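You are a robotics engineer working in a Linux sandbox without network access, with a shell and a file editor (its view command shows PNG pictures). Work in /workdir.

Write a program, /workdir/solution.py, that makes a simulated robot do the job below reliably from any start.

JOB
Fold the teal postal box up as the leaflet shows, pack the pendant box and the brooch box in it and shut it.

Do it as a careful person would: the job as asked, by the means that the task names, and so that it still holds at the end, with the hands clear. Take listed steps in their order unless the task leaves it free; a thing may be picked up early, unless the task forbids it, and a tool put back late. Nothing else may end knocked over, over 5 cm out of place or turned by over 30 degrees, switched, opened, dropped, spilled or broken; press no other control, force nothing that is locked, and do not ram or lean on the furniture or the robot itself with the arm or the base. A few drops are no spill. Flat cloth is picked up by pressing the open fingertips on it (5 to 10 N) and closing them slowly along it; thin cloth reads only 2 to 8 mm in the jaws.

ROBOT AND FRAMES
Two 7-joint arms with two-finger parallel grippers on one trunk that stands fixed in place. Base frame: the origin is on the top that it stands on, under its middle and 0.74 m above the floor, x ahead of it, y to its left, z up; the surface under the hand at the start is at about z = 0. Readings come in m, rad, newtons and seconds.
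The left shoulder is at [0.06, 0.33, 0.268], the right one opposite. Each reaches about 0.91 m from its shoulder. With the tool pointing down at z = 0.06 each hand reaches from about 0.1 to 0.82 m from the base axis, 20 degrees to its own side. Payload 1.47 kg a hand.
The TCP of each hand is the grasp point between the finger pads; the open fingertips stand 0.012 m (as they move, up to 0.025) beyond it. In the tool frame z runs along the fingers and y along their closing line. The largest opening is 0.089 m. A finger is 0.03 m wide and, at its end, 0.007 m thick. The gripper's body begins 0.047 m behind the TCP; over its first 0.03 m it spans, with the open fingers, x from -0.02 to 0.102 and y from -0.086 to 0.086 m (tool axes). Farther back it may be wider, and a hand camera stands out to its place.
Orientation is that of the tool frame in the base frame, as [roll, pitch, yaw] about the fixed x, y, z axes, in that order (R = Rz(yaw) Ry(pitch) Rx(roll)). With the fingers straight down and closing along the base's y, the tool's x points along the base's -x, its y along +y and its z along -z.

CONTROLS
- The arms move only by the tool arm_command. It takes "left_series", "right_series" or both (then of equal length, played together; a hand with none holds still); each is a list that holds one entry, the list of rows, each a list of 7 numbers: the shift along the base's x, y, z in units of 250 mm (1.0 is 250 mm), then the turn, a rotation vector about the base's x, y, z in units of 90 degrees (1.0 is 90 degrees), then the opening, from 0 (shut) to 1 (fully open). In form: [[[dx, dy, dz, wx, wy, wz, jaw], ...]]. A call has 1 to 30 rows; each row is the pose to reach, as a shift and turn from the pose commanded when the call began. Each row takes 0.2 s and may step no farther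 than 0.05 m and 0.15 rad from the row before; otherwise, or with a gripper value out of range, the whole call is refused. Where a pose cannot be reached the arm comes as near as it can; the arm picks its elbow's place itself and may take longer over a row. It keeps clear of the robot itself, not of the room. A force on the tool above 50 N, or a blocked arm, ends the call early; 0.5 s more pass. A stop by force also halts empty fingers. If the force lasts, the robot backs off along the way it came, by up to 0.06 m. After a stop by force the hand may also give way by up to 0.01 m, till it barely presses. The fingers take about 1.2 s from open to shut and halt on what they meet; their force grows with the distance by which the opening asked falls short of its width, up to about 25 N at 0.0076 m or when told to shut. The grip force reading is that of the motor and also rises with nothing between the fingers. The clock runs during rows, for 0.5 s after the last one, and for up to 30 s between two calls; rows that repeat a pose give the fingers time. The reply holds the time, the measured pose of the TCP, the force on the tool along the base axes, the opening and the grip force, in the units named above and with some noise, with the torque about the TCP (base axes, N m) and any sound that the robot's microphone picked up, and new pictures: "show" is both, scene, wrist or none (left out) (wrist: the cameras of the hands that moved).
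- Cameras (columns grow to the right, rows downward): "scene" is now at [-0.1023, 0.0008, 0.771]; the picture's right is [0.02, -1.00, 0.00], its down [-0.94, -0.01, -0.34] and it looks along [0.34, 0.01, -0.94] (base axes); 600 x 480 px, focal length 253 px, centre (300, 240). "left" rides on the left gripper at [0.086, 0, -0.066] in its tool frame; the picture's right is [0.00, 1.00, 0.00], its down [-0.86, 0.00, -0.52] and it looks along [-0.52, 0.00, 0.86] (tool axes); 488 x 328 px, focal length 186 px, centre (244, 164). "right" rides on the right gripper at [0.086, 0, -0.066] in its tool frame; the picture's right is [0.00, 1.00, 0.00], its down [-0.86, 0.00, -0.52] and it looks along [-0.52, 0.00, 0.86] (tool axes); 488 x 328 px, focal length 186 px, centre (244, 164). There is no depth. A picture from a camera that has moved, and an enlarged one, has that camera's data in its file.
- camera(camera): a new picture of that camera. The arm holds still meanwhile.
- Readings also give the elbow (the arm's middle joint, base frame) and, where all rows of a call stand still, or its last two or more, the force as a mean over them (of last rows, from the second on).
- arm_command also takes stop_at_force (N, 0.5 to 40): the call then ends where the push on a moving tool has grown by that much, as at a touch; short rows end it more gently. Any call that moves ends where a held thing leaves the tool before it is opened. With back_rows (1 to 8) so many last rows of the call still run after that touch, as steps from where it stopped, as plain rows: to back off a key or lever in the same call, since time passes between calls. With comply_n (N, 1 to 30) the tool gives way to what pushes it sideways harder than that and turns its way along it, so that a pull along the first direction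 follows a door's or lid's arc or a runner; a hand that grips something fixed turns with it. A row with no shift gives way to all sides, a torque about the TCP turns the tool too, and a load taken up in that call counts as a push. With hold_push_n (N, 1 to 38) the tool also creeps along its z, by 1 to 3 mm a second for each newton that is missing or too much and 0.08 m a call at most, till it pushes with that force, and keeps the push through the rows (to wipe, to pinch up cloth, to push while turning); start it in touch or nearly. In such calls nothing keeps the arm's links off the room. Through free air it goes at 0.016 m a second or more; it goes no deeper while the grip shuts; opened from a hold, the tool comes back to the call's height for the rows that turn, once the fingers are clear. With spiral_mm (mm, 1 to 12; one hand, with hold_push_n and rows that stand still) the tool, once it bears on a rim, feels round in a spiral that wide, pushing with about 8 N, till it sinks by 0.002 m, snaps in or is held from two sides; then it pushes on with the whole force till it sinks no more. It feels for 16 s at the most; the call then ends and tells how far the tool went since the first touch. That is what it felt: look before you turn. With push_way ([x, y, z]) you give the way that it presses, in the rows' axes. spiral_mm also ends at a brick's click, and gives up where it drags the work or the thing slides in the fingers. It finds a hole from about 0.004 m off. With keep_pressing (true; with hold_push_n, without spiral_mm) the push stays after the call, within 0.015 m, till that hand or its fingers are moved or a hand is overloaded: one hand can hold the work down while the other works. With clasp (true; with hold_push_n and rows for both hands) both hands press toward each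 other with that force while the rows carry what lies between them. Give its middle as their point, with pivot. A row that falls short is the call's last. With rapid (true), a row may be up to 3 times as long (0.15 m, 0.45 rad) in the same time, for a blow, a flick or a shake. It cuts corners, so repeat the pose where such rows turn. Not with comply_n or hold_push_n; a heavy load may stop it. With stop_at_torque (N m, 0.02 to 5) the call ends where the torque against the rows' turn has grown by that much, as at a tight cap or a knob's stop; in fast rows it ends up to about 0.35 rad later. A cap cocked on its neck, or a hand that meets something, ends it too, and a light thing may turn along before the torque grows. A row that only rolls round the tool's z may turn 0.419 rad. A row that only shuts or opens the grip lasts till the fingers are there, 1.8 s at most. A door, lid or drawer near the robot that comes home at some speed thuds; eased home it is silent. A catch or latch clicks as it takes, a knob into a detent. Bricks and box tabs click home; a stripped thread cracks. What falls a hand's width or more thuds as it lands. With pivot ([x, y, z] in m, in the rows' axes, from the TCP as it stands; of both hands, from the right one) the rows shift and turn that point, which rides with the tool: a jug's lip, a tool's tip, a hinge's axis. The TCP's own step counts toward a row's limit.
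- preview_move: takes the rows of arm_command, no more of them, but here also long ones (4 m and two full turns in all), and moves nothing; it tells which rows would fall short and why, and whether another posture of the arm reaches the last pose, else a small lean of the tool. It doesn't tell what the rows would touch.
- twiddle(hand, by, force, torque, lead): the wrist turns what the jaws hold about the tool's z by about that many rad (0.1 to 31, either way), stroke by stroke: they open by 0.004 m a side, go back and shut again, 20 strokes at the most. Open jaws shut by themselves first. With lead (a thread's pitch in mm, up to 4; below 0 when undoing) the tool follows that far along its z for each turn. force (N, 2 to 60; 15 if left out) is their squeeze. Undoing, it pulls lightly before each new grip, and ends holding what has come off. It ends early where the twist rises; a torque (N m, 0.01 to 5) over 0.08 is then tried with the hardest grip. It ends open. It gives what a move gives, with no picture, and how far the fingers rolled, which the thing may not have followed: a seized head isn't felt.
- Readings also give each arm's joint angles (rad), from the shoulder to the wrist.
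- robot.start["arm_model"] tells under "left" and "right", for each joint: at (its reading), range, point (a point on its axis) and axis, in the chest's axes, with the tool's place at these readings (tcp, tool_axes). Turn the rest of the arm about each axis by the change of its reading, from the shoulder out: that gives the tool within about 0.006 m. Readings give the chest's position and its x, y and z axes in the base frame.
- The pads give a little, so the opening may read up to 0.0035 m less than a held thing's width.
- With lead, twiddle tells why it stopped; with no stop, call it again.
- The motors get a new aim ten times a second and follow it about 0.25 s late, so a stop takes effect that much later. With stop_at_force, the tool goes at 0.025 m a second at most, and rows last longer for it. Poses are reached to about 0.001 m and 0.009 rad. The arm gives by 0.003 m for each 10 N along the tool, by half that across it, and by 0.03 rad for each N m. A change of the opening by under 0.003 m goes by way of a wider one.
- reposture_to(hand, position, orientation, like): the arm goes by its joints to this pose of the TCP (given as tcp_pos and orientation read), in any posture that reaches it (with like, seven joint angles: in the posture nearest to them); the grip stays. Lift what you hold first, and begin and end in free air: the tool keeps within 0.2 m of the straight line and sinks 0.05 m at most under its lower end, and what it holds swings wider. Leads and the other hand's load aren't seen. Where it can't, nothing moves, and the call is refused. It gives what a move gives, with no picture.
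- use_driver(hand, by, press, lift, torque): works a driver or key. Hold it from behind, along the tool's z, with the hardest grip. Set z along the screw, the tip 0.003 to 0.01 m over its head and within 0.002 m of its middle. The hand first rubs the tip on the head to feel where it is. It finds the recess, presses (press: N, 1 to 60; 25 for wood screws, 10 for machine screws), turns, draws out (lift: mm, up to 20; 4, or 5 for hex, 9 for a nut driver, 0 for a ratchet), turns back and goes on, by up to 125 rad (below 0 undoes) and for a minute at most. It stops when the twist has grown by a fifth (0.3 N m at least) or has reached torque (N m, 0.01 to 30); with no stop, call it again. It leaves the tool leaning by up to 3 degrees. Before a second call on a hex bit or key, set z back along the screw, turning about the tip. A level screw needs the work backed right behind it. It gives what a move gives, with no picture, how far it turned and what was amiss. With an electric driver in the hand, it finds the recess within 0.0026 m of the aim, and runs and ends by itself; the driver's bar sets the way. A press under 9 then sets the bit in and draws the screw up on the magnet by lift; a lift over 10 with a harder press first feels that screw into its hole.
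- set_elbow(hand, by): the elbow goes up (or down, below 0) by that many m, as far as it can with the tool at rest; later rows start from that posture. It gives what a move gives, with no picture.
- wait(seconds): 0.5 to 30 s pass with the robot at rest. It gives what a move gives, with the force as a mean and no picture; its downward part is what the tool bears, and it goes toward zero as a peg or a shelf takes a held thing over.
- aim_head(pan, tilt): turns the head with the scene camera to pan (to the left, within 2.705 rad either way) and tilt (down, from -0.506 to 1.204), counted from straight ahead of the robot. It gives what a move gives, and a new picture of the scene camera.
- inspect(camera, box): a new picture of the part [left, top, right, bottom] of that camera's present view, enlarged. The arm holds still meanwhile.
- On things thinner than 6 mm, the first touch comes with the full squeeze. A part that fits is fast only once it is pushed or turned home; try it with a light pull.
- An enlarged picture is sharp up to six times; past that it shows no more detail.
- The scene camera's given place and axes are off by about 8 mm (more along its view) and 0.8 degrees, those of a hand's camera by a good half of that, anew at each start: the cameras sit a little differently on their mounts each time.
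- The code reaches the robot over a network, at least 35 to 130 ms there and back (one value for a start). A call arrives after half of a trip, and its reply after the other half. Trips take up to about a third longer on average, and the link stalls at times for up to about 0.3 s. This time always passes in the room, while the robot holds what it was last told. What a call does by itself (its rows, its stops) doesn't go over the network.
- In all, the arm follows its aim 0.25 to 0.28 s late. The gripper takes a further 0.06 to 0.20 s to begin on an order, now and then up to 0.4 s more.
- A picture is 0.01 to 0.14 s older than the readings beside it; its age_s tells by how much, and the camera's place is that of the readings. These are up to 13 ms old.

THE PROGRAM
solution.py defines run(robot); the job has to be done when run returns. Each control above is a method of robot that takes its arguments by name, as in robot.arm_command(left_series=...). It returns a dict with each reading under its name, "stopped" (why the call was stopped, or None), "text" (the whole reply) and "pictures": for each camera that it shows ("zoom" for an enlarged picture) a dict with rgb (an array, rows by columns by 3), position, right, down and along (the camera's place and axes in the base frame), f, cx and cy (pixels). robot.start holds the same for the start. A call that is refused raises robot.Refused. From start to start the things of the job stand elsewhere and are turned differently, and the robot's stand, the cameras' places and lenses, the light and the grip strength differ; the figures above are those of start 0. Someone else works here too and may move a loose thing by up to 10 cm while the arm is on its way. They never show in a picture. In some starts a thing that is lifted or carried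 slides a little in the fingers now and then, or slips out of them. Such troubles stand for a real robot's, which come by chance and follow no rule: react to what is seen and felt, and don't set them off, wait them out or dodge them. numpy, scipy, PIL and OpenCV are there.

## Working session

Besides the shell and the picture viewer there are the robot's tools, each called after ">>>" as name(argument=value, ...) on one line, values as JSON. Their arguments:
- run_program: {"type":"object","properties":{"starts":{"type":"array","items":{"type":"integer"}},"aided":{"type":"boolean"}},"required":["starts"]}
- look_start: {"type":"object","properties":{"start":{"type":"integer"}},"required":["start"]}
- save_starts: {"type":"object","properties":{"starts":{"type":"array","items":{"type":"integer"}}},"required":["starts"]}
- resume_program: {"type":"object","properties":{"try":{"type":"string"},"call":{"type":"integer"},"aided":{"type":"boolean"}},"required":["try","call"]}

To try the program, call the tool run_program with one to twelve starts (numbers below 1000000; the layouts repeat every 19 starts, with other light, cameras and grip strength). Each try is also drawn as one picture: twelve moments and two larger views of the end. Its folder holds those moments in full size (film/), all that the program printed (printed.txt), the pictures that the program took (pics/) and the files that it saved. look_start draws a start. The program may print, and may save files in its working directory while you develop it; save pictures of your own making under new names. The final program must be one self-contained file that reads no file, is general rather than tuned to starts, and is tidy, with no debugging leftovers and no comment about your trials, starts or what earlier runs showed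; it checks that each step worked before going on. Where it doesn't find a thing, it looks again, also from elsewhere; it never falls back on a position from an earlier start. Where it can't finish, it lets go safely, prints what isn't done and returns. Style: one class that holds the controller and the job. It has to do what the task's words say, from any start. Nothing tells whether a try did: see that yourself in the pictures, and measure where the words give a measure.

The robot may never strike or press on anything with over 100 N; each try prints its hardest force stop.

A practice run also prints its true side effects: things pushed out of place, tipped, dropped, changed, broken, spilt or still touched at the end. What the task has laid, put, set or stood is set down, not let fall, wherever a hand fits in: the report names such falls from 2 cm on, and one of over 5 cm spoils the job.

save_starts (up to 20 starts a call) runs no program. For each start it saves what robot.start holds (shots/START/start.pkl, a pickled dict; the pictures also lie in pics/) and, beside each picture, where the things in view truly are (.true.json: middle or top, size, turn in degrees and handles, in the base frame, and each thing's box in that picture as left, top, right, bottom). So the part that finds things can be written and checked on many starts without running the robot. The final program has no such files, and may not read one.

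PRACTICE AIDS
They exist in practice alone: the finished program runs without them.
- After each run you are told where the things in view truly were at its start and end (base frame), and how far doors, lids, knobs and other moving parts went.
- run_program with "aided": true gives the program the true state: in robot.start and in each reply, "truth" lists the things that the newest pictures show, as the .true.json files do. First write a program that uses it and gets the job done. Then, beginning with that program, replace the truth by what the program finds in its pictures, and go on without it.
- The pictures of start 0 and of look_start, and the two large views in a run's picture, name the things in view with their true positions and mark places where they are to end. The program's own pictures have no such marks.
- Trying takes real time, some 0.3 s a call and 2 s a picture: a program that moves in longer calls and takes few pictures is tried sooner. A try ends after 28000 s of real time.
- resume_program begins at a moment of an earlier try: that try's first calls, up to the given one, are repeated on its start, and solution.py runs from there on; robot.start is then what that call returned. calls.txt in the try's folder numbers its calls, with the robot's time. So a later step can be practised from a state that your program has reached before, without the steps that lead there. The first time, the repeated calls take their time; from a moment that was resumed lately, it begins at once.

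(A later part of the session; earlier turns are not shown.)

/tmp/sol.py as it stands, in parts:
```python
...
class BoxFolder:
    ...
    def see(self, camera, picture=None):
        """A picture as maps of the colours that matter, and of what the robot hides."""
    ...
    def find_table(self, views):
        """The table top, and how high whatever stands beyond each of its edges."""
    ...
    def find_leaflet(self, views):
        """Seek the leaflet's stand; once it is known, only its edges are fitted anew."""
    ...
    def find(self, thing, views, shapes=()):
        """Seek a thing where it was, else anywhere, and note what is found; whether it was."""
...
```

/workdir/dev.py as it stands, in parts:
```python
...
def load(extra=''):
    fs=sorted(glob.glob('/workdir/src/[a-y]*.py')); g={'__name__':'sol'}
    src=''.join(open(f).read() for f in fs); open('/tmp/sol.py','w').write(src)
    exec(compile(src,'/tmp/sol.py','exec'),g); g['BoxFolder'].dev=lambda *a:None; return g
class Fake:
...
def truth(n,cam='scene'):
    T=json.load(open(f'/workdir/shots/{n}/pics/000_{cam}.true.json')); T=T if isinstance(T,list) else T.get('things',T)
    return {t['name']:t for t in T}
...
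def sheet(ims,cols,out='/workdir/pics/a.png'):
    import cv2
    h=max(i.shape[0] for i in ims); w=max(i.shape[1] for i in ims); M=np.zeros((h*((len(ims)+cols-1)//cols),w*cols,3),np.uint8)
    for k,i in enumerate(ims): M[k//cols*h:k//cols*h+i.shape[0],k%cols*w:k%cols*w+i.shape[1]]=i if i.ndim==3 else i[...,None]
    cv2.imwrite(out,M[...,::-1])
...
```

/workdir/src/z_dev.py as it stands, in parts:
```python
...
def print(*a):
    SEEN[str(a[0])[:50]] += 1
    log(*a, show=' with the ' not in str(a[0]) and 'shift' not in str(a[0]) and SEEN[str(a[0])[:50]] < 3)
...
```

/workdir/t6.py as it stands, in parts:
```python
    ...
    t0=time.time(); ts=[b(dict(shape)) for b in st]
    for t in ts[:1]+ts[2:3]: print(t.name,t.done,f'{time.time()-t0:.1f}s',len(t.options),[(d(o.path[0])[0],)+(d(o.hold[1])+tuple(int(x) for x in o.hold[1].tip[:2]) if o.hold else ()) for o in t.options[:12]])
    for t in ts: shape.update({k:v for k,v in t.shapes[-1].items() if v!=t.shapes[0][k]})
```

```bash
cd /workdir && cat runs/082_start40/log.txt | cut -c1-170 | head -110; ls runs/082_start40/pics | head -20; cat dev.py | head -80
```

```text
   [1] postal  q0.86 147,10,273 err -6.7 1.6 -0.5
   [1] pendant q0.90 145,246,102 err 5.9 5.8 -3.3
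   [1] brooch  q0.98 175,-266,38 err 0.3 10.8 -0.9
   tight 2 right -14 18 [ 409.1 -216.6  260. ]
   LEAFLET 2 [547. -33. -76.] est err [-58.1 -86.3] -63.3
   tight 3 right -14 18 [ 409.1 -216.6  260. ]
   [39] calibra q0.89 145,3,273 err -0.0 -0.6 -0.2
   [40] pendant q0.84 139,242,102 err 0.2 1.7 -3.5
   [46] pendant q0.80 138,240,105 err -0.6 -0.1 -0.2
   LEAFLET 50 [559. -32. -79.] est err [-34.3 -79.3] -46.8
   [57] pendant q0.91 549,400,90 err -0.7 -0.3 -0.3
   [58] brooch  q0.98 175,-278,39 err -0.3 -0.8 0.2
   [63] brooch  q0.75 174,-278,39 err -1.4 -0.7 -0.2
   [74] brooch  q0.75 249,-500,45 err -1.9 -0.6 0.1
   [75] pendant q0.78 551,397,88 err 1.3 -2.8 -1.6
   shift from [145.   3. 273.] to [145.  28. 283.]
   [83] postal  q0.94 145,3,273 err -0.3 -0.6 -0.1
   STOP 87 stopped in row 5 (right hand): the held thing left the tool; the comma [-0.1, -0.4, -0.5] [0.0, -0.7, 3.1]
   [93] postal  q0.90 147,42,284 err 0.0 -0.4 -0.4
fold the right side with the right hand
   [102] postal  q0.87 106,29,273 err 0.5 -0.4 -0.6
   [103] pendant q0.82 552,400,89 err 1.9 0.3 -1.5
   shift from [106.  29. 273.] to [131.  29. 283.]
   [111] postal  q0.89 106,30,273 err -0.2 -0.3 -0.5
   [119] postal  q0.89 130,39,279 err -0.1 -0.6 0.1
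   [124] postal  q0.89 130,39,279 err -0.2 -0.5 0.2
   [132] postal  q0.90 130,39,279 err 0.0 -0.4 0.3
fold the right side with the right hand
   [141] postal  q0.84 130,38,279 err 0.8 -0.8 0.2
   [153] postal  q0.83 130,39,279 err 0.3 -0.7 0.4
      peek rs=139 rbe=-9 rfe=-9
   [174] postal  q0.71 131,39,279 err 0.4 -0.9 -0.1 rs=83
   [175] pendant q0.91 551,401,87 err 1.4 1.0 -2.5
   shift from [131.  39. 279.] to [356. 264. 409.]
   [182] postal  q0.70 131,39,279 err 0.3 0.0 0.2
   [192] postal  q0.88 355,263,409 err -0.6 -0.1 -0.2
fold the left side with the right hand
   [202] postal  q0.76 355,263,409 err 0.1 -0.0 -0.2
   [213] postal  q0.79 355,263,409 err -0.4 0.4 -0.2
      peek ls=139 lbe=-10 lfe=-10
   [234] postal  q0.83 353,262,409 err 1.2 0.7 -0.0 ls=83
fold the left front ear with the right hand
   [239] postal  q0.75 353,261,409 err 0.1 0.1 -0.3
   [249] postal  q0.76 352,260,409 err -1.6 0.9 0.0
   [257] postal  q0.76 355,261,409 err 0.1 -0.6 -0.2 lfe=86(84)
fold the left back ear with the right hand
   [263] postal  q0.78 354,261,409 err -0.3 0.0 -0.1
   [273] postal  q0.88 354,260,409 err -1.8 0.3 -0.3
   [281] postal  q0.78 355,261,409 err -0.4 0.1 -0.2 lbe=89
fold the right front ear with the left hand
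   [287] postal  q0.69 354,262,409 err -0.5 0.6 -0.3
   [297] postal  q0.67 354,262,409 err -0.1 0.6 -0.4
   [305] postal  q0.71 354,261,409 err -0.7 0.8 -0.4 rfe=85
fold the right back ear with the left hand
   [310] postal  q0.72 354,261,409 err -0.8 0.5 -0.4
   [321] postal  q0.72 355,262,409 err 0.1 -0.1 -0.3
   [329] postal  q0.73 354,262,409 err -0.7 0.2 -0.3 rbe=90(88)
fold the left side with the right hand
   [334] postal  q0.76 355,261,409 err -0.5 -0.2 -0.2
      peek ls=90
   [346] postal  q0.75 354,260,409 err -0.6 -0.3 -0.1
fold the right side with the left hand
   [352] postal  q0.74 355,261,409 err 0.3 -0.8 -0.1
      peek rs=90
   [364] postal  q0.74 356,262,409 err 0.3 -0.4 -0.3
   shift from [356. 262. 409.] to [281. 237. 339.]
   [371] postal  q0.73 355,263,409 err -0.3 0.5 -0.2
   [380] postal  q0.82 283,238,339 err 0.0 -0.0 -0.2
curl the front wall with the right hand
   [387] postal  q0.74 282,236,339 err 0.2 -1.5 -0.3
   [398] postal  q0.69 284,233,339 err 0.6 -1.7 -0.3
   [420] postal  q0.67 281,231,338 err 0.4 -0.8 -0.6 fw=29 wt=53
lock the front wall with the right hand
   [425] postal  q0.73 280,231,339 err -0.0 -1.6 -0.3
   [436] postal  q0.72 281,229,339 err -0.3 -2.4 -0.3
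   STOP 438 stopped in row 24 (right hand): the held thing left the tool; the comm [-5.2, -3.1, 28.4] [1.0, 1.5, 1.0]
   ! 447 heard: click, click
   [452] postal  q0.77 281,228,339 err -0.3 -0.5 -0.4 fw=90 wt=33(81) iw=35(98) ls=90 rs=91(89)
lock the front wall with the right hand
   [458] postal  q0.74 280,228,338 err -1.1 -0.0 -0.5 wt=36(81) iw=28(98)
   [469] postal  q0.72 281,229,339 err -0.8 0.3 -0.4 wt=37(81) iw=39(98)
   [483] postal  q0.76 280,223,339 err -0.0 -0.8 -0.3 wt=88(82) iw=100(97)
fold the back wall with the right hand
   [488] postal  q0.73 280,224,339 err -0.4 -0.3 -0.5
   LEAFLET 497 [ 549. -144.  -74.] est err [-146.   -35.5] -51.8
   [499] postal  q0.77 279,224,339 err -0.5 -0.2 -0.4
      peek bw=84
   [517] postal  q0.77 279,222,338 err -1.1 -0.0 -0.5 bw=35
   shift from [279. 222. 338.] to [104. 147. 228.]
   [524] postal  q0.79 279,222,339 err -1.3 -0.3 -0.3
   [533] postal  q0.77 102,146,229 err 1.5 -0.8 0.7
fold the left wing with the left hand
   [541] postal  q0.79 102,146,229 err 1.7 -0.6 0.8
   [552] postal  q0.81 104,145,228 tilt35 err 1.6 0.6 0.5 reared
      peek lw=171
   [569] postal  q0.73 103,145,228 tilt35 err 1.2 -0.8 0.4 lw=100(96) reared
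fold the right wing with the right hand
   [574] postal  q0.76 104,146,228 tilt35 err -0.1 -0.1 0.1 reared
   [585] postal  q0.80 105,146,228 tilt35 err 0.3 1.4 -0.3 reared
      peek rw=171
   [606] postal  q0.76 104,146,228 tilt35 err -0.4 0.3 0.2 rw=100(96) reared
   shift from [104. 146. 228.] to [279. 221. 168.]
   [615] postal  q0.80 102,145,229 tilt35 err 1.8 -0.5 0.6 reared
   [624] postal  q0.76 278,218,168 tilt35 err 0.6 0.3 -0.4 reared
fold the flap with the right hand
   [633] postal  q0.79 280,218,167 tilt35 err -1.9 0.5 -0.6 reared
   [644] postal  q0.76 279,218,168 tilt36 err -0.8 0.4 -0.3 reared
      peek fl=98
   [664] postal  q0.79 277,217,168 tilt36 err -0.1 1.1 -0.2 fl=59(52) reared
set the body down with the left hand
000_left.json
000_left.png
000_right.json
000_right.png
000_scene.json
000_scene.png
001_scene.json
001_scene.png
008_scene.json
008_scene.png
012_left.json
012_left.png
017_left.json
017_left.png
024_left.json
024_left.png
031_right.json
031_right.png
036_right.json
036_right.png
"offline helpers"
import glob,pickle,json,sys,time
import numpy as np
np.set_printoptions(precision=1,suppress=True,linewidth=200)
def load(extra=''):
    fs=sorted(glob.glob('/workdir/src/[a-y]*.py')); g={'__name__':'sol'}
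    src=''.join(open(f).read() for f in fs); open('/tmp/sol.py','w').write(src)
    exec(compile(src,'/tmp/sol.py','exec'),g); g['BoxFolder'].dev=lambda *a:None; return g
class Fake:
    class Refused(Exception): pass
    def __init__(s,n): s.start=pickle.load(open(f'/workdir/shots/{n}/start.pkl','rb'))
def truth(n,cam='scene'):
    T=json.load(open(f'/workdir/shots/{n}/pics/000_{cam}.true.json')); T=T if isinstance(T,list) else T.get('things',T)
    return {t['name']:t for t in T}
IDS=[i for i in range(19) if i!=15]
def sheet(ims,cols,out='/workdir/pics/a.png'):
    import cv2
    h=max(i.shape[0] for i in ims); w=max(i.shape[1] for i in ims); M=np.zeros((h*((len(ims)+cols-1)//cols),w*cols,3),np.uint8)
    for k,i in enumerate(ims): M[k//cols*h:k//cols*h+i.shape[0],k%cols*w:k%cols*w+i.shape[1]]=i if i.ndim==3 else i[...,None]
    cv2.imwrite(out,M[...,::-1])
def states(run):
    f=open(glob.glob(f'/workdir/runs/{run}*')[0]+'/states.pkl','rb'); L=[]
    try:
        while 1: L.append(pickle.load(f))
    except EOFError: return L
def restore(g,S,keep):
    import copy; keep=copy.deepcopy(keep); g.__dict__.update(keep); g.aim={h:S['Way'](*w) for h,w in keep['aim'].items()}
def pair(a,b):
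    D=np.linalg.norm(a[:,None,:3]-b[None,:,:3],axis=-1)-a[:,None,3]-b[None,:,3]; i,j=np.unravel_index(D.argmin(),D.shape); return int(D.min()),int(i),int(j)
```

View /workdir/runs/082_start40/film.png

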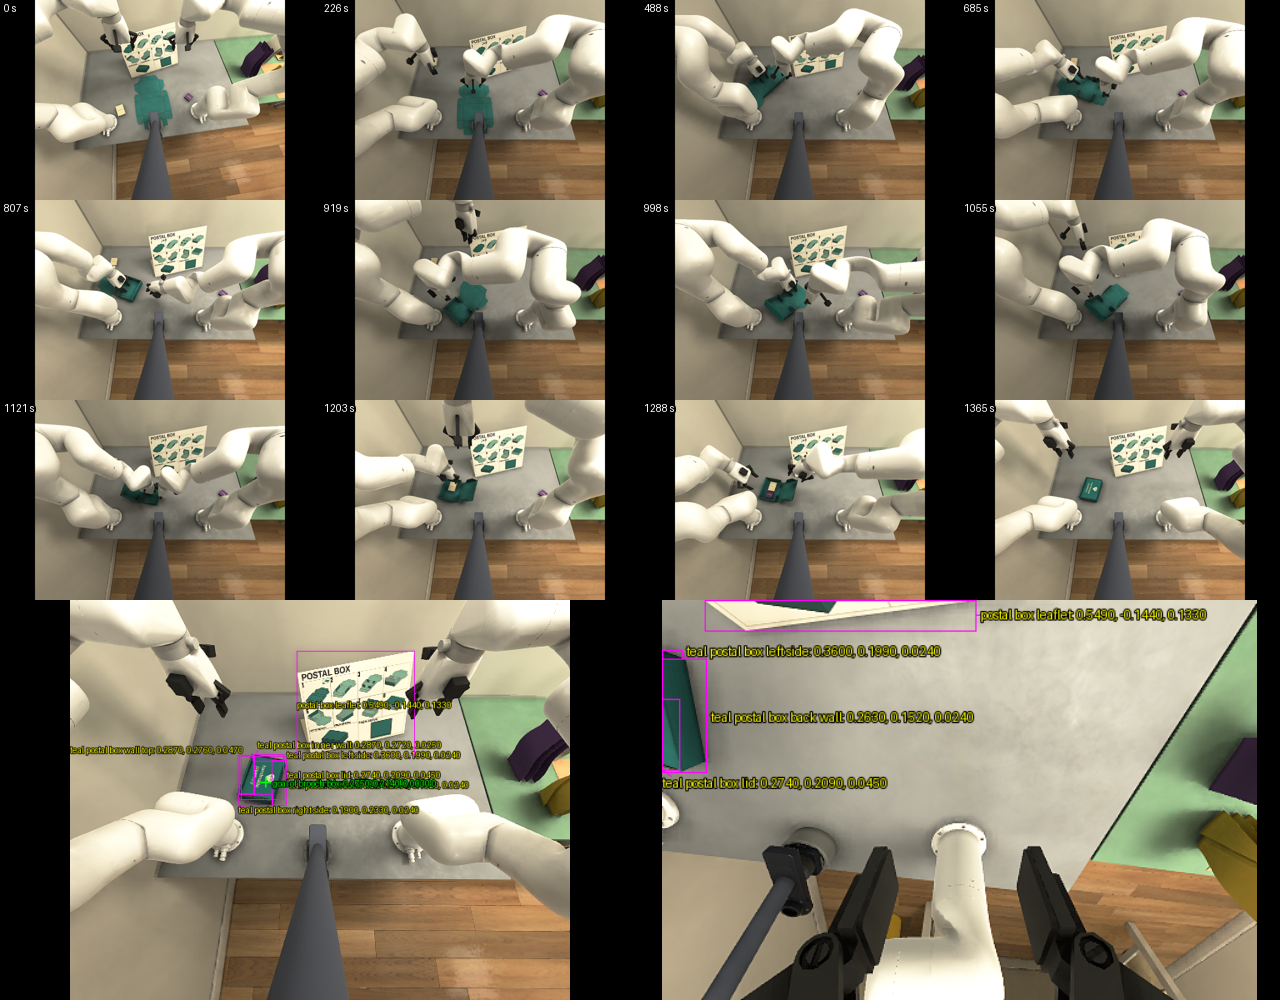

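```bash
cd /workdir && ls; ls shots | tr '\n' ' '; cat t3.py; cat runs/082_start40/printed.txt | tail -20
```

```text
chk.py
dev.py
dims.py
ed.py
exp.py
exp_a.py
exp_all.py
exp_b.py
exp_close.py
exp_front.py
exp_guard.py
exp_guard2.py
exp_lid.py
exp_lock.py
exp_prev.py
exp_shut.py
gv.py
hack1.py
kin.py
kin_test.py
lib0.py
lib1.py
lib2.py
locks.py
mk.sh
mk2.sh
mkexp.py
model.py
mosaic.py
old
outline.py
pic.py
pics
pv.py
runs
shots
solution.py
src
start0
t1.py
t10.py
t11.py
t12.py
t13.py
t14.py
t15.py
t2.py
t3.py
t4.py
t5.py
t5b.py
t6.py
t7.py
t8.py
t9.py
tile.py
topview.py
vr.py
worlds.pkl
0 1 10 11 12 13 14 16 17 18 2 3 4 5 6 7 8 9 from dev import *; import cv2
S=load(); ims=[]; W={}
for n in IDS:
    t0=time.time(); r=Fake(n); T=truth(n); g=S['BoxFolder'](r); p=r.start['pictures']['scene']; v=g.see('scene',p)
    g.find_table([v]); v=g.see('scene',p); g.poses['postal box']=g.find('postal box',[v]); t1=time.time()
    def err(k,pose,per=360,off=0):
        if pose is None: return 'NONE'
        if k not in T: return '?'+str(pose)
        d=pose-np.r_[np.array(T[k]['centre'][:2])*1000+off,T[k]['yaw']]; d[2]=S['wrap'](d[2],per); return d
    e=err('teal postal box',g.pose)
    tp=np.r_[np.array(T['teal postal box']['centre'][:2])*1000,T['teal postal box']['yaw']]
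    g.find_leaflet([v])
    for k in S['ITEMS']: g.poses[k]=g.find(k,[v])
    lf=None if g.leaflet is None else g.leaflet+np.r_[S['ray'](g.leaflet[2]+90)*96.5,0]
    print(n,g.table,g.edge_heights//1000,'box',e,'leaf',err('postal box leaflet',lf,180),'p',err('pendant box',g.poses['pendant box'],180),'b',err('brooch box',g.poses['brooch box'],90),f'{t1-t0:.1f} {time.time()-t1:.1f}')
    W[n]=dict(table=g.table,edge_heights=g.edge_heights,leaflet=g.leaflet,poses={**g.poses,**{k:np.r_[np.array(T[k]['centre'][:2])*1000,T[k]['yaw']] for k in S['ITEMS']}})
    if n in(0,3,6,7,8,9):
        im=p['rgb'].copy(); im[v.hidden]//=2
        for P in (S['place'](np.array([[600,400,0],[-600,400,0],[-600,-400,0],[600,-400,0]]),g.table),S['place'](np.array([[210,0,0],[-210,0,0],[-210,134,265],[210,134,265]]),g.leaflet)):
            cv2.polylines(im,[g.project(v,P).round().astype('i4')],True,(255,0,0))
        ims.append(im)
sheet(ims,3); pickle.dump(W,open('worlds.pkl','wb'))
The postal box is folded, packed and shut.
```

View /workdir/runs/082_start40/pics/001_scene.png

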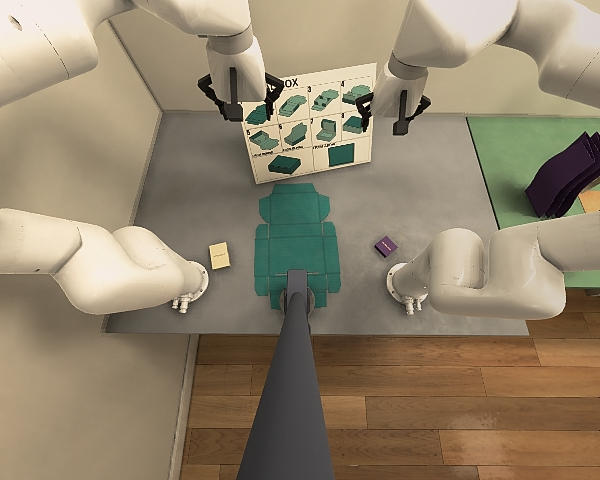

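>>> save_starts(starts=[19,20,21,22,23,24,25,26,27,28,29,30,31,32,33,35,36,37,40,43])

```text
shots/19: start.pkl, pics/000_scene.true.json, pics/000_right.true.json, pics/000_left.true.json
shots/20: start.pkl, pics/000_scene.true.json, pics/000_right.true.json, pics/000_left.true.json
shots/21: start.pkl, pics/000_scene.true.json, pics/000_right.true.json, pics/000_left.true.json
shots/22: start.pkl, pics/000_scene.true.json, pics/000_right.true.json, pics/000_left.true.json
shots/23: start.pkl, pics/000_scene.true.json, pics/000_right.true.json, pics/000_left.true.json
shots/24: start.pkl, pics/000_scene.true.json, pics/000_right.true.json, pics/000_left.true.json
shots/25: start.pkl, pics/000_scene.true.json, pics/000_right.true.json, pics/000_left.true.json
shots/26: start.pkl, pics/000_scene.true.json, pics/000_right.true.json, pics/000_left.true.json
shots/27: start.pkl, pics/000_scene.true.json, pics/000_right.true.json, pics/000_left.true.json
shots/28: start.pkl, pics/000_scene.true.json, pics/000_right.true.json, pics/000_left.true.json
shots/29: start.pkl, pics/000_scene.true.json, pics/000_right.true.json, pics/000_left.true.json
shots/30: start.pkl, pics/000_scene.true.json, pics/000_right.true.json, pics/000_left.true.json
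shots/31: start.pkl, pics/000_scene.true.json, pics/000_right.true.json, pics/000_left.true.json
shots/32: start.pkl, pics/000_scene.true.json, pics/000_right.true.json, pics/000_left.true.json
shots/33: start.pkl, pics/000_scene.true.json, pics/000_right.true.json, pics/000_left.true.json
shots/35: start.pkl, pics/000_scene.true.json, pics/000_right.true.json, pics/000_left.true.json
shots/36: start.pkl, pics/000_scene.true.json, pics/000_right.true.json, pics/000_left.true.json
shots/37: start.pkl, pics/000_scene.true.json, pics/000_right.true.json, pics/000_left.true.json
shots/40: start.pkl, pics/000_scene.true.json, pics/000_right.true.json, pics/000_left.true.json
shots/43: start.pkl, pics/000_scene.true.json, pics/000_right.true.json, pics/000_left.true.json
```

>>> save_starts(starts=[100,101,102,103,104,105,106,107,108,109,111,112,113,114,115,116,117,118,119,120])

```text
shots/100: start.pkl, pics/000_scene.true.json, pics/000_right.true.json, pics/000_left.true.json
shots/101: start.pkl, pics/000_scene.true.json, pics/000_right.true.json, pics/000_left.true.json
shots/102: start.pkl, pics/000_scene.true.json, pics/000_right.true.json, pics/000_left.true.json
shots/103: start.pkl, pics/000_scene.true.json, pics/000_right.true.json, pics/000_left.true.json
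shots/104: start.pkl, pics/000_scene.true.json, pics/000_right.true.json, pics/000_left.true.json
shots/105: start.pkl, pics/000_scene.true.json, pics/000_right.true.json, pics/000_left.true.json
shots/106: start.pkl, pics/000_scene.true.json, pics/000_right.true.json, pics/000_left.true.json
shots/107: start.pkl, pics/000_scene.true.json, pics/000_right.true.json, pics/000_left.true.json
shots/108: start.pkl, pics/000_scene.true.json, pics/000_right.true.json, pics/000_left.true.json
shots/109: start.pkl, pics/000_scene.true.json, pics/000_right.true.json, pics/000_left.true.json
shots/111: start.pkl, pics/000_scene.true.json, pics/000_right.true.json, pics/000_left.true.json
shots/112: start.pkl, pics/000_scene.true.json, pics/000_right.true.json, pics/000_left.true.json
shots/113: start.pkl, pics/000_scene.true.json, pics/000_right.true.json, pics/000_left.true.json
shots/114: start.pkl, pics/000_scene.true.json, pics/000_right.true.json, pics/000_left.true.json
shots/115: start.pkl, pics/000_scene.true.json, pics/000_right.true.json, pics/000_left.true.json
shots/116: start.pkl, pics/000_scene.true.json, pics/000_right.true.json, pics/000_left.true.json
shots/117: start.pkl, pics/000_scene.true.json, pics/000_right.true.json, pics/000_left.true.json
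shots/118: start.pkl, pics/000_scene.true.json, pics/000_right.true.json, pics/000_left.true.json
shots/119: start.pkl, pics/000_scene.true.json, pics/000_right.true.json, pics/000_left.true.json
shots/120: start.pkl, pics/000_scene.true.json, pics/000_right.true.json, pics/000_left.true.json
```

>>> save_starts(starts=[121,122,123,124,125,126,127,128,130,131,132,133,134,135,136,137,138,139,140,141])

```text
shots/121: start.pkl, pics/000_scene.true.json, pics/000_right.true.json, pics/000_left.true.json
shots/122: start.pkl, pics/000_scene.true.json, pics/000_right.true.json, pics/000_left.true.json
shots/123: start.pkl, pics/000_scene.true.json, pics/000_right.true.json, pics/000_left.true.json
shots/124: start.pkl, pics/000_scene.true.json, pics/000_right.true.json, pics/000_left.true.json
shots/125: start.pkl, pics/000_scene.true.json, pics/000_right.true.json, pics/000_left.true.json
shots/126: start.pkl, pics/000_scene.true.json, pics/000_right.true.json, pics/000_left.true.json
shots/127: start.pkl, pics/000_scene.true.json, pics/000_right.true.json, pics/000_left.true.json
shots/128: start.pkl, pics/000_scene.true.json, pics/000_right.true.json, pics/000_left.true.json
shots/130: start.pkl, pics/000_scene.true.json, pics/000_right.true.json, pics/000_left.true.json
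shots/131: start.pkl, pics/000_scene.true.json, pics/000_right.true.json, pics/000_left.true.json
shots/132: start.pkl, pics/000_scene.true.json, pics/000_right.true.json, pics/000_left.true.json
shots/133: start.pkl, pics/000_scene.true.json, pics/000_right.true.json, pics/000_left.true.json
shots/134: start.pkl, pics/000_scene.true.json, pics/000_right.true.json, pics/000_left.true.json
shots/135: start.pkl, pics/000_scene.true.json, pics/000_right.true.json, pics/000_left.true.json
shots/136: start.pkl, pics/000_scene.true.json, pics/000_right.true.json, pics/000_left.true.json
shots/137: start.pkl, pics/000_scene.true.json, pics/000_right.true.json, pics/000_left.true.json
shots/138: start.pkl, pics/000_scene.true.json, pics/000_right.true.json, pics/000_left.true.json
shots/139: start.pkl, pics/000_scene.true.json, pics/000_right.true.json, pics/000_left.true.json
shots/140: start.pkl, pics/000_scene.true.json, pics/000_right.true.json, pics/000_left.true.json
shots/141: start.pkl, pics/000_scene.true.json, pics/000_right.true.json, pics/000_left.true.json
```

>>> save_starts(starts=[142,143,144,145,146,147,149,150,151,152,153,154,155,156,157,158,159,160,161,162])

```text
shots/142: start.pkl, pics/000_scene.true.json, pics/000_right.true.json, pics/000_left.true.json
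shots/143: start.pkl, pics/000_scene.true.json, pics/000_right.true.json, pics/000_left.true.json
shots/144: start.pkl, pics/000_scene.true.json, pics/000_right.true.json, pics/000_left.true.json
shots/145: start.pkl, pics/000_scene.true.json, pics/000_right.true.json, pics/000_left.true.json
shots/146: start.pkl, pics/000_scene.true.json, pics/000_right.true.json, pics/000_left.true.json
shots/147: start.pkl, pics/000_scene.true.json, pics/000_right.true.json, pics/000_left.true.json
shots/149: start.pkl, pics/000_scene.true.json, pics/000_right.true.json, pics/000_left.true.json
shots/150: start.pkl, pics/000_scene.true.json, pics/000_right.true.json, pics/000_left.true.json
shots/151: start.pkl, pics/000_scene.true.json, pics/000_right.true.json, pics/000_left.true.json
shots/152: start.pkl, pics/000_scene.true.json, pics/000_right.true.json, pics/000_left.true.json
shots/153: start.pkl, pics/000_scene.true.json, pics/000_right.true.json, pics/000_left.true.json
shots/154: start.pkl, pics/000_scene.true.json, pics/000_right.true.json, pics/000_left.true.json
shots/155: start.pkl, pics/000_scene.true.json, pics/000_right.true.json, pics/000_left.true.json
shots/156: start.pkl, pics/000_scene.true.json, pics/000_right.true.json, pics/000_left.true.json
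shots/157: start.pkl, pics/000_scene.true.json, pics/000_right.true.json, pics/000_left.true.json
shots/158: start.pkl, pics/000_scene.true.json, pics/000_right.true.json, pics/000_left.true.json
shots/159: start.pkl, pics/000_scene.true.json, pics/000_right.true.json, pics/000_left.true.json
shots/160: start.pkl, pics/000_scene.true.json, pics/000_right.true.json, pics/000_left.true.json
shots/161: start.pkl, pics/000_scene.true.json, pics/000_right.true.json, pics/000_left.true.json
shots/162: start.pkl, pics/000_scene.true.json, pics/000_right.true.json, pics/000_left.true.json
```

```bash
cd /workdir && cat > t20.py <<'EOF'
from dev import *; import cv2,os
S=load(); ims=[]
ids=[int(a) for a in sys.argv[1:]] or sorted(int(d) for d in os.listdir('shots'))
for n in ids:
    t0=time.time(); r=Fake(n); T=truth(n); g=S['BoxFolder'](r); p=r.start['pictures']['scene']
    for _ in range(2):
        v=g.see('scene',p); g.find_table([v])
    g.find('postal box',[v])
    def err(k,pose,per=360):
        if pose is None: return 'NONE'
        if k not in T: return '?'+str(pose)
        d=pose-np.r_[np.array(T[k]['centre'][:2])*1000,T[k]['yaw']]; d[2]=S['wrap'](d[2],per); return d
    e=err('teal postal box',g.pose)
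    g.find_leaflet([v])
    for k in S['ITEMS']: g.find(k,[v])
    lf=None if g.leaflet is None else g.leaflet+np.r_[S['ray'](g.leaflet[2]+90)*96.5,0]
    print(n,n%19,g.table,g.edge_heights//1000,'box',e,'leaf',err('postal box leaflet',lf,180),'p',err('pendant box',g.poses['pendant box'],180),'b',err('brooch box',g.poses['brooch box'],90),f'{time.time()-t0:.1f}',flush=True)
EOF
export OMP_NUM_THREADS=1; timeout 100 python t20.py 40 21 2
```

```text
40 2 [328. -40.  90.] [ 3. -1.  0.  3.] box [ 1.8  5.4 -0.3] leaf [-98.7  35.1 -62.4] p [ 6.5  5.9 -3. ] b [ 0.5 10.6 -1.1] 4.8
21 2 [328. -56.  90.] [ 3. -1.  0.  3.] box [ 6.2 -2.6  0.2] leaf [ 6.1  0.3 -0.4] p [ 6.6 -3.9  1.5] b [7.5 1.3 0.2] 4.7
2 2 [312. -80.  90.] [ 3. -1.  0.  3.] box [ -8.6 -13.2  -0.3] leaf [ -7.9 -10.6  -0.7] p [ -6.7 -11.6  -1.9] b [ -6.9 -13.8   1.2] 4.7
```

```bash
cd /workdir && export OMP_NUM_THREADS=1; ids=$(ls shots | sort -n | awk '$1>=19'); (python t20.py $(echo $ids | cut -d' ' -f1-40) > /tmp/a1.txt &  python t20.py $(echo $ids | cut -d' ' -f41-) > /tmp/a2.txt; wait); cat /tmp/a1.txt /tmp/a2.txt | sort -k2,2n -k1,1n | tr -s ' ' | cut -c1-150
```

```text
19 0 [328. -64. 90.] [ 3. -1. 0. 3.] box [17.9 -1. 0.6] leaf [24. -0.4 1.1] p [15.9 6.7 -0.4] b [17. -5.8 -0.7] 4.9
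114 0 [328. -48. 90.] [ 3. -1. 0. 3.] box [7.2 9.5 0.2] leaf [7.1 6.1 0.4] p [10.4 10.8 -0.9] b [ 5.5 9.9 -0.8] 4.8
133 0 [320. -56. 90.] [ 3. -1. 0. 3.] box [ 3.3 4.8 -0.4] leaf [ 7.9 -0.8 -0.4] p [11.1 9.8 -1.7] b [-0.8 2.4 0.6] 4.8
152 0 [338.6 -68.2 92. ] [ 3. -1. 0. 3.] box [12. -4.4 1.4] leaf [14.2 3.8 2.7] p [ 5. -0.3 0.4] b [16. -5.9 1.1] 4.9
20 1 [24. 96. 90.] [ 0. 3. 3. -1.] box [-3. -8.5 -0.4] leaf ?[-208.4 18.1 90.7] p [ -5.4 -11. -0.5] b [-0.4 -6.2 -1.2] 4.7
115 1 [24. 88. 90.] [-1. 3. 3. -1.] box [ -1.9 -18.5 -0.2] leaf ?[-195. 13.6 94.7] p [ -3.8 -21.8 0.1] b [ -0.5 -17.6 0.1] 4.2
134 1 [24. 96. 90.] [-1. 3. 3. -1.] box [ 2.9 -5.8 0.4] leaf ?[-191.5 21.6 95.3] p [ 4.8 -9.6 0.6] b [ 2.2 -3.5 0.3] 4.5
153 1 [ 32. 128. 90.] [ 0. 3. 3. -1.] box [ 2.8 17.1 0.3] leaf ?[-190.6 43.2 95.1] p [ 1.4 12.9 0.4] b [ 4.9 20.1 -0. ] 4.5
21 2 [328. -56. 90.] [ 3. -1. 0. 3.] box [ 6.2 -2.6 0.2] leaf [ 6.1 0.3 -0.4] p [ 6.6 -3.9 1.5] b [7.5 1.3 0.2] 4.8
40 2 [328. -40. 90.] [ 3. -1. 0. 3.] box [ 1.8 5.4 -0.3] leaf [-98.7 35.1 -62.4] p [ 6.5 5.9 -3. ] b [ 0.5 10.6 -1.1] 4.9
116 2 [328. -64. 90.] [ 3. -1. 0. 3.] box [19.4 -3.1 -0.9] leaf [23.3 -2.1 -1.3] p [19.5 2.7 -3. ] b [12.4 -9.3 -0.7] 4.5
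135 2 [320. -72. 90.] [ 3. -1. 0. 3.] box [ 0.1 -9.2 -0.6] leaf [-1.2 -9.9 -0.7] p [ 3. -9.2 0.8] b [-1.1 -8.5 -1.2] 4.6
154 2 [320. -56. 90.] [ 3. -1. 0. 3.] box [-3.8 3.5 -0.5] leaf [-3.8 1.3 -0.7] p [-1.4 3.7 -2.5] b [-5.7 4.9 -1.7] 4.6
22 3 [346.7 90.1 44. ] [ 3. -1. 0. 3.] box [10. 12.5 -0.5] leaf [ 2.8 6.7 -0.1] p [13.9 11.8 -1.4] b [11.1 10.9 0.2] 4.6
117 3 [326.7 84.9 46. ] [ 3. -1. 0. 3.] box [-5.8 4.1 0.2] leaf [-4.9 3. 1.7] p [-6.5 4.7 0.5] b [-1.6 1. 0.9] 4.6
136 3 [333.8 84.9 45. ] [ 3. -1. 3. 3.] box [ 5.5 7.4 -0.6] leaf [2.7 4.7 0.7] p [ 8. 6.5 -0.5] b [7.3 6.1 0.6] 4.5
155 3 [304. 84.5 46. ] [ 3. -1. 0. 3.] box [-10.3 -2.6 -0.2] leaf [-10.5 -3. 0.8] p [-8.9 -0.2 2.4] b [-10.9 -2.5 -0.5] 4.7
23 4 [-24. 48. 90.] [ 0. 3. 3. -1.] box [-1.9 -4.7 0.1] leaf ?[-240.2 -5.4 86.9] p [ 2.1 -6.3 1.1] b NONE 4.4
118 4 [-24. 56. 90.] [-1. 3. 3. -1.] box [-6.7 -2.6 -0.6] leaf ?[-248.4 -2.4 86.2] p [ -2.7 -10. 1.4] b [-6. 2.3 -0.3] 4.5
137 4 [-32. 56. 90.] [ 0. 3. 3. -1.] box [-10.4 1.7 0.5] leaf ?[-253.1 -3.7 87.8] p [-5.1 0.8 1.7] b [-13.7 0.9 1.1] 4.4
156 4 [-14.7 72.3 89. ] [ 0. 3. 3. -1.] box [-0.5 4.5 -1.1] leaf ?[-176.5 -426.1 186.1] p [-2.7 -2.4 0.8] b [ 1.8 7.1 -1.9] 4.5
24 5 [320. 40. 90.] [ 3. -1. 0. 3.] box [-10.9 -12.1 0.6] leaf [-12.5 -5.3 -0.1] p [ -9.1 -14.2 1.7] b [-3.5 -4.6 0.8] 4.5
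43 5 [328. 32. 90.] [ 3. -1. 0. 3.] box [ 8.2 -6. 0.3] leaf [ 8.2 -3.3 0.6] p [ 8.9 -6.5 -0.9] b [ 8.3 -7.9 0.5] 4.9
100 5 [312. 24. 90.] [ 3. -1. 0. 3.] box [-5.6 -7.8 -0.2] leaf [-5.7 -6.5 0.3] p [-3.7 -9.1 -0.7] b [ -5.9 -11.1 0.7] 4.5
119 5 [335.1 53.9 91. ] [ 3. -1. 0. 3.] box [13.9 6.7 1. ] leaf [16.6 15.9 0.9] p [13.5 8.3 1.3] b [17.8 5. 1.2] 4.5
138 5 [328. 48. 90.] [ 3. -1. 0. 3.] box [ 5.5 2.5 -0. ] leaf [ 7.4 7.4 -0.1] p [ 8.2 -0.3 -0.3] b [5.5 4.4 0. ] 4.5
157 5 [328. 40. 90.] [ 3. -1. 0. 3.] box [ 9.4 -5.3 -0.2] leaf [ 8.4 -5.5 -0.1] p [11.3 -7.5 -1.7] b [ 7.8 -4.9 0.6] 4.4
25 6 [331.4 135.9 46. ] [ 3. -1. 3. 3.] box [ 1.4 -9.2 0.5] leaf [ 4.2 -10.3 0.7] p [ 2.1 -6.7 0.3] b [ 3.4 -10.6 2.2] 5.1
101 6 [350.7 158.4 45. ] [ 3. -1. 0. 3.] box [11.1 3.3 0.9] leaf [ 7.6 -4.2 0.6] p [13.4 11.1 2.7] b [13.2 0.3 0.5] 4.6
120 6 [ 345.1 -219.2 117. ] [-1. 0. 3. 3.] box [ -0.8 -10.3 -0.7] leaf [ 26.3 -103.2 -79.7] p NONE b [ -1.1 -11.6 0.6] 5.0
139 6 [351. 163.2 43. ] [ 3. -1. 0. 3.] box [22.7 1.6 -1. ] leaf [ 9.9 -12. -0.3] p [35.1 8.1 -4.4] b [14.4 -1.2 -0.3] 5.2
158 6 [333.8 164. 45. ] [ 3. -1. 0. 3.] box [ 3.3 6.8 -0.1] leaf [-1.8 1.9 0.3] p [ 7.8 9.4 -0. ] b [ 2.4 5.4 -0.8] 5.0
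26 7 [ 8.3 15.9 89. ] [ 0. 3. 3. -1.] box [26.8 0.7 -0.7] leaf ?[-203. -64.2 93. ] p [26.9 -1.5 -0.3] b [34.2 4.7 -0.3] 4.7
102 7 [-16. 0. 90.] [ 0. 3. 3. -1.] box [ 7.5 -1.9 0.5] leaf ?[-217.4 -77. 93.8] p [11.3 -3.3 5.1] b [ 5.7 -0.3 0.3] 4.6
121 7 [ 0. 8. 90.] [ 0. 3. 3. -1.] box [14.2 -2.9 -0.5] leaf ?[-213.3 -69.9 93.6] p [14. -5.2 -0.5] b [18.7 0.1 -0.8] 4.8
140 7 [-16. 24. 90.] [ 0. 3. 3. -1.] box [ 8.5 8.1 -0.1] leaf ?[-219.5 -61. 93.6] p [9.3 7.4 3. ] b [9.4 9.4 0.8] 4.9
159 7 [-32. 8. 90.] [ 0. 3. 3. -1.] box [-5.4 0.4 -0.2] leaf ?[-229.9 -70.2 92.9] p [-5.8 1.1 4. ] b [-6.6 -1.6 1.2] 4.5
27 8 [-40. 64. 90.] [ 0. 3. 3. -1.] box [-10.8 9.5 -0.2] leaf ?[-248.7 56.1 76. ] p [-15. 11.5 0.6] b [-10.9 3.2 0.6] 5.2
103 8 [-8. 56. 90.] [ 0. 3. 3. -1.] box [ 9.6 -3.4 -0. ] leaf ?[-230.5 34.5 74. ] p [12.4 -8.3 0.4] b [13.8 -0.7 2.3] 4.5
122 8 [-30.7 72.5 89. ] [ 0. 3. 3. -1.] box [-9.3 3.1 -0.6] leaf ?[-243.9 51.3 79.7] p [-13.2 0.8 -1. ] b [-4.4 1.7 1.1] 5.2
141 8 [-24. 80. 90.] [ 0. 3. 3. -1.] box [-0.9 8.6 -0.1] leaf ?[-254.4 62.1 76. ] p [-0.1 4.8 0.1] b [ 3.2 12.8 -0.7] 5.3
160 8 [-48. 56. 90.] [-1. 3. 3. -1.] box [-17.9 -0.1 -0.2] leaf ?[-252. 38.8 74. ] p [-18.6 -0.2 1.1] b [-17.7 -4.2 0.4] 4.3
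28 9 [246.1 108.3 91. ] [ 3. -1. 0. 3.] box [-20.6 2.4 -0.3] leaf [-24.7 4.4 1.1] p NONE b [-18.9 7.7 -1.4] 4.0
104 9 [280. 88. 90.] [ 3. -1. 0. 3.] box [14.8 0.8 0.3] leaf [21.1 2.5 1. ] p NONE b [13.6 -4. -0.7] 4.2
123 9 [270.4 92.7 91. ] [ 3. -1. 0. 3.] box [ 3.6 -1. 0.4] leaf [6.4 2.2 0.7] p NONE b [ 7.2 -4. 0.3] 4.3
142 9 [256. 96. 90.] [ 3. -1. 0. 3.] box [-12.8 2.9 0. ] leaf [-12.3 3.5 -0.1] p NONE b [-11.1 1.1 0.1] 4.3
161 9 [272. 80. 90.] [ 3. -1. 0. 3.] box [-1.3 -5.1 0.4] leaf [ 1.4 -0.9 1. ] p NONE b [ 0.9 -8.6 0. ] 4.2
29 10 [-32. 32. 90.] [ 0. 3. 3. -1.] box [ -3.6 -10.8 0.7] leaf ?[-246.4 15.6 93.6] p [ 1. -9.2 0.5] b [ -7. -14.2 -1. ] 4.4
105 10 [-40. 40. 90.] [ 0. 3. 3. -1.] box [-10.7 -1.8 0.9] leaf ?[-258.7 23.2 95.6] p [-7.2 0.6 1. ] b [-13.2 -7.9 -1.2] 4.4
124 10 [-32. 64. 90.] [-1. 3. 3. -1.] box [-8.9 1.7 0.4] leaf ?[-256.5 31.5 93.1] p [-8.7 1. 0.5] b [-8.6 1.6 0.2] 4.7
143 10 [-25.1 63.6 91. ] [ 0. 3. 3. -1.] box [3.1 2.3 0.8] leaf ?[-245.3 28.3 93.4] p [5.4 0.8 1.8] b [1.2 2.6 0.1] 4.2
162 10 [ 0. 64. 90.] [ 0. 3. 3. -1.] box [10.2 3.7 0. ] leaf ?[-243.8 37. 92.9] p [10.8 -1.7 0. ] b [13.3 8.7 0.2] 4.3
30 11 [-24. 56. 90.] [ 0. 3. 3. -1.] box [-4.9 8.9 0.9] leaf ?[-259.6 40.5 98.7] p [ 2.1 11.3 1.5] b [-1.2 4.4 2.1] 4.1
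106 11 [-40. 96. 90.] [ 0. 3. 3. -1.] box [-17.5 21.6 -0.1] leaf ?[-276.3 55.8 98.4] p [-18.9 23.3 0.3] b [-15.2 22. -0.5] 4.1
125 11 [-24. 56. 90.] [ 0. 3. 3. -1.] box [2.4 5.6 0.2] leaf ?[-253.8 42.8 98.2] p [ 4.1 10.8 -0.7] b [ 6.7 3. -0.1] 4.3
144 11 [-40. 72. 90.] [-1. 3. 3. -1.] box [-16.2 10.4 -0.4] leaf ?[-278.7 50.2 98. ] p [-16.8 9.5 1. ] b [-15.1 12.5 -0. ] 4.0
31 12 [24. -8. 90.] [ 0. 3. 3. -1.] box [ 0.8 -3.7 0.7] leaf ?[-208.2 -49.3 91.8] p [ 1.4 -2.4 0.3] b [-1.7 -5.3 -0.6] 4.7
107 12 [32. 16. 90.] [ 0. 3. 3. -1.] box [-0.6 6.7 0.5] leaf ?[-219.5 -48.7 85.8] p [0.5 4. 0.3] b [ 1.7 10.2 1. ] 4.5
126 12 [ 24. -16. 90.] [ 0. 3. 3. -1.] box [ 0.5 -15. 0.6] leaf ?[-204.2 -60.7 89.1] p [ 2.1 -15.7 0.7] b [ -0.8 -15. 2.1] 4.6
145 12 [24. 8. 90.] [ 0. 3. 3. -1.] box [3.7 0.4 0.4] leaf ?[-201.7 -45.8 89.3] p [ 4.8 -1.6 0.2] b [4.7 2.2 0.7] 4.7
32 13 [ 8. 8. 90.] [ 0. 3. 3. -1.] box [-7.8 5.9 -0.2] leaf ?[-194.1 -64.5 92.7] p [-10.7 8.6 -0.1] b [-7. 1. 0.1] 4.8
108 13 [ 0. 24. 90.] [ 0. 3. 3. -1.] box [-17.4 4.2 -0.7] leaf ?[-194.6 -59.7 92.4] p [-19.7 5.2 0.6] b [-14.7 6.5 -0.2] 4.8
127 13 [ 8. -8. 90.] [ 0. 3. 3. -1.] box [-10.8 -8.5 -0. ] leaf ?[-191. -74. 95.1] p [-9.8 -5.6 -0.8] b [-11.4 -13.1 0.5] 4.8
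146 13 [23.7 16.4 91. ] [ 0. 3. 3. -1.] box [-2.9 9.7 0.4] leaf ?[-179.8 -58.9 93.7] p [ 0.6 12.4 0.1] b [-5.5 8.4 1.7] 4.8
33 14 [333.8 84.9 45. ] [ 3. -1. 0. 3.] box [10.4 0.4 0.5] leaf [12.6 -1.7 2.3] p [15.8 2.1 -1.4] b [ 9.1 0.3 -7.9] 4.7
109 14 [335.2 79. 44. ] [ 3. -1. 0. 3.] box [ 5.3 -1.5 0.1] leaf [ 4.2 -5. 0. ] p [ 9.3 -1.7 -1.1] b [ 1.1 0. -1.5] 4.6
128 14 [322.4 96.2 45. ] [ 3. -1. 0. 3.] box [-0.3 11.9 -0.1] leaf [-4.2 7.2 0.3] p [ 3.7 12.3 -2.1] b NONE 4.5
147 14 [320.9 90.5 46. ] [ 3. -1. 0. 3.] box [-0.6 20.2 1. ] leaf [-2.9 22.4 1.1] p [-1.8 20.3 -0.1] b [ 4.5 18.6 2. ] 4.5
35 16 [321.3 -74.4 91. ] [ 3. -1. 0. 3.] box [-0.9 -9.8 0.8] leaf [ 0.4 -4.4 1.7] p [-4.2 -8.4 2.6] b [ 5. -10.1 0.2] 4.7
111 16 [320. -64. 90.] [ 3. -1. 0. 3.] box [-2.5 -5.8 -0.2] leaf [-3.8 -6.8 0.7] p [ 0.2 -6.3 0.3] b [-2.8 -6.1 -1. ] 5.0
130 16 [328. -48. 90.] [ 3. -1. 0. 3.] box [1.3 4.6 0.1] leaf [0.9 5.9 0.2] p [4.1 3.2 0.7] b [ 0.1 7.3 -0.2] 4.9
149 16 [312. -72. 90.] [ 3. -1. 0. 3.] box [-3.9 -6.6 -0.3] leaf [ 4.4 -3.1 3.8] p [-0.9 -5.4 -0.1] b [-3.2 -8.9 -1. ] 5.0
36 17 [ 46.2 104.8 91. ] [ 0. 3. 3. -1.] box [20. -0.6 0.5] leaf ?[-187.1 67.1 92.3] p [18.8 -4.7 0.3] b [20.8 1.9 -0.1] 4.7
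112 17 [ 6. 112.1 91. ] [ 0. 3. 3. -1.] box [-13.5 6. 0.3] leaf ?[-217.7 72.1 92.1] p [-12.6 2.4 0.2] b NONE 4.6
131 17 [16. 80. 90.] [ 0. 3. 3. -1.] box NONE leaf ?[-222.3 61.7 92.4] p [-3.6 4.7 1.1] b [-18.4 -12.5 -2.5] 4.4
150 17 [ 42.1 119.3 89. ] [ 0. 3. 3. -1.] box [ 6.5 4.8 -0.5] leaf ?[-198.8 79.4 91.2] p [ 1.3 4.8 -1.1] b [13.1 9.5 -0.1] 4.2
37 18 [24. 24. 90.] [ 0. 3. 3. -1.] box [4.2 8. 0. ] leaf ?[-187.3 -31. 97.3] p [ 4.7 5.1 -1.5] b [12.9 14.4 -1.2] 5.1
113 18 [40.4 23.3 89. ] [ 0. 3. 3. -1.] box [ 4.1 12.7 -0.1] leaf ?[-186.5 -26. 97.4] p [ 4.1 9.9 -0.5] b [10.6 16.2 -1.8] 4.8
132 18 [16.3 15.7 89. ] [ 0. 3. 3. -1.] box [-5.3 5. -0.5] leaf ?[-195. -35.3 97.7] p [-9.4 5.8 -1.8] b [-1.6 3. -0.5] 4.8
151 18 [32. 8. 90.] [ 0. 3. 3. -1.] box [5.3 1. 0.6] leaf ?[-193.6 -49.7 94.9] p [7.8 1.4 0.3] b [0.9 1.1 1.5] 4.6
```

```bash
cd /workdir && cat > t21.py <<'EOF'
from dev import *; import cv2,os
S=load(); ims=[]
for n in map(int,sys.argv[1:]):
    r=Fake(n); T=truth(n); g=S['BoxFolder'](r); p=r.start['pictures']['scene']
    for _ in range(2):
        v=g.see('scene',p); g.find_table([v])
    print(n,g.greys['scene'][0]*100,g.greys['scene'][1])
    c=v.colours; im=np.zeros_like(p['rgb'])
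    for k,col in (('grey',(120,120,120)),('beige',(230,220,150)),('green',(0,200,0)),('wood',(150,80,0)),('postal box',(0,180,200))):
        im[c[k]>0.5]=col
    im[v.hidden]=(60,0,60)
    ims+= [p['rgb'],im]
sheet(ims,4)
EOF
export OMP_NUM_THREADS=1; python t21.py 40 120 156 131
```

```text
40 [  6.4 -12. ] 128.80815
120 [ 0.2 -1.9] 142.86359
156 [ 3.7 -2.1] 163.19751
131 [ 3.3 -4.5] 119.72362
```

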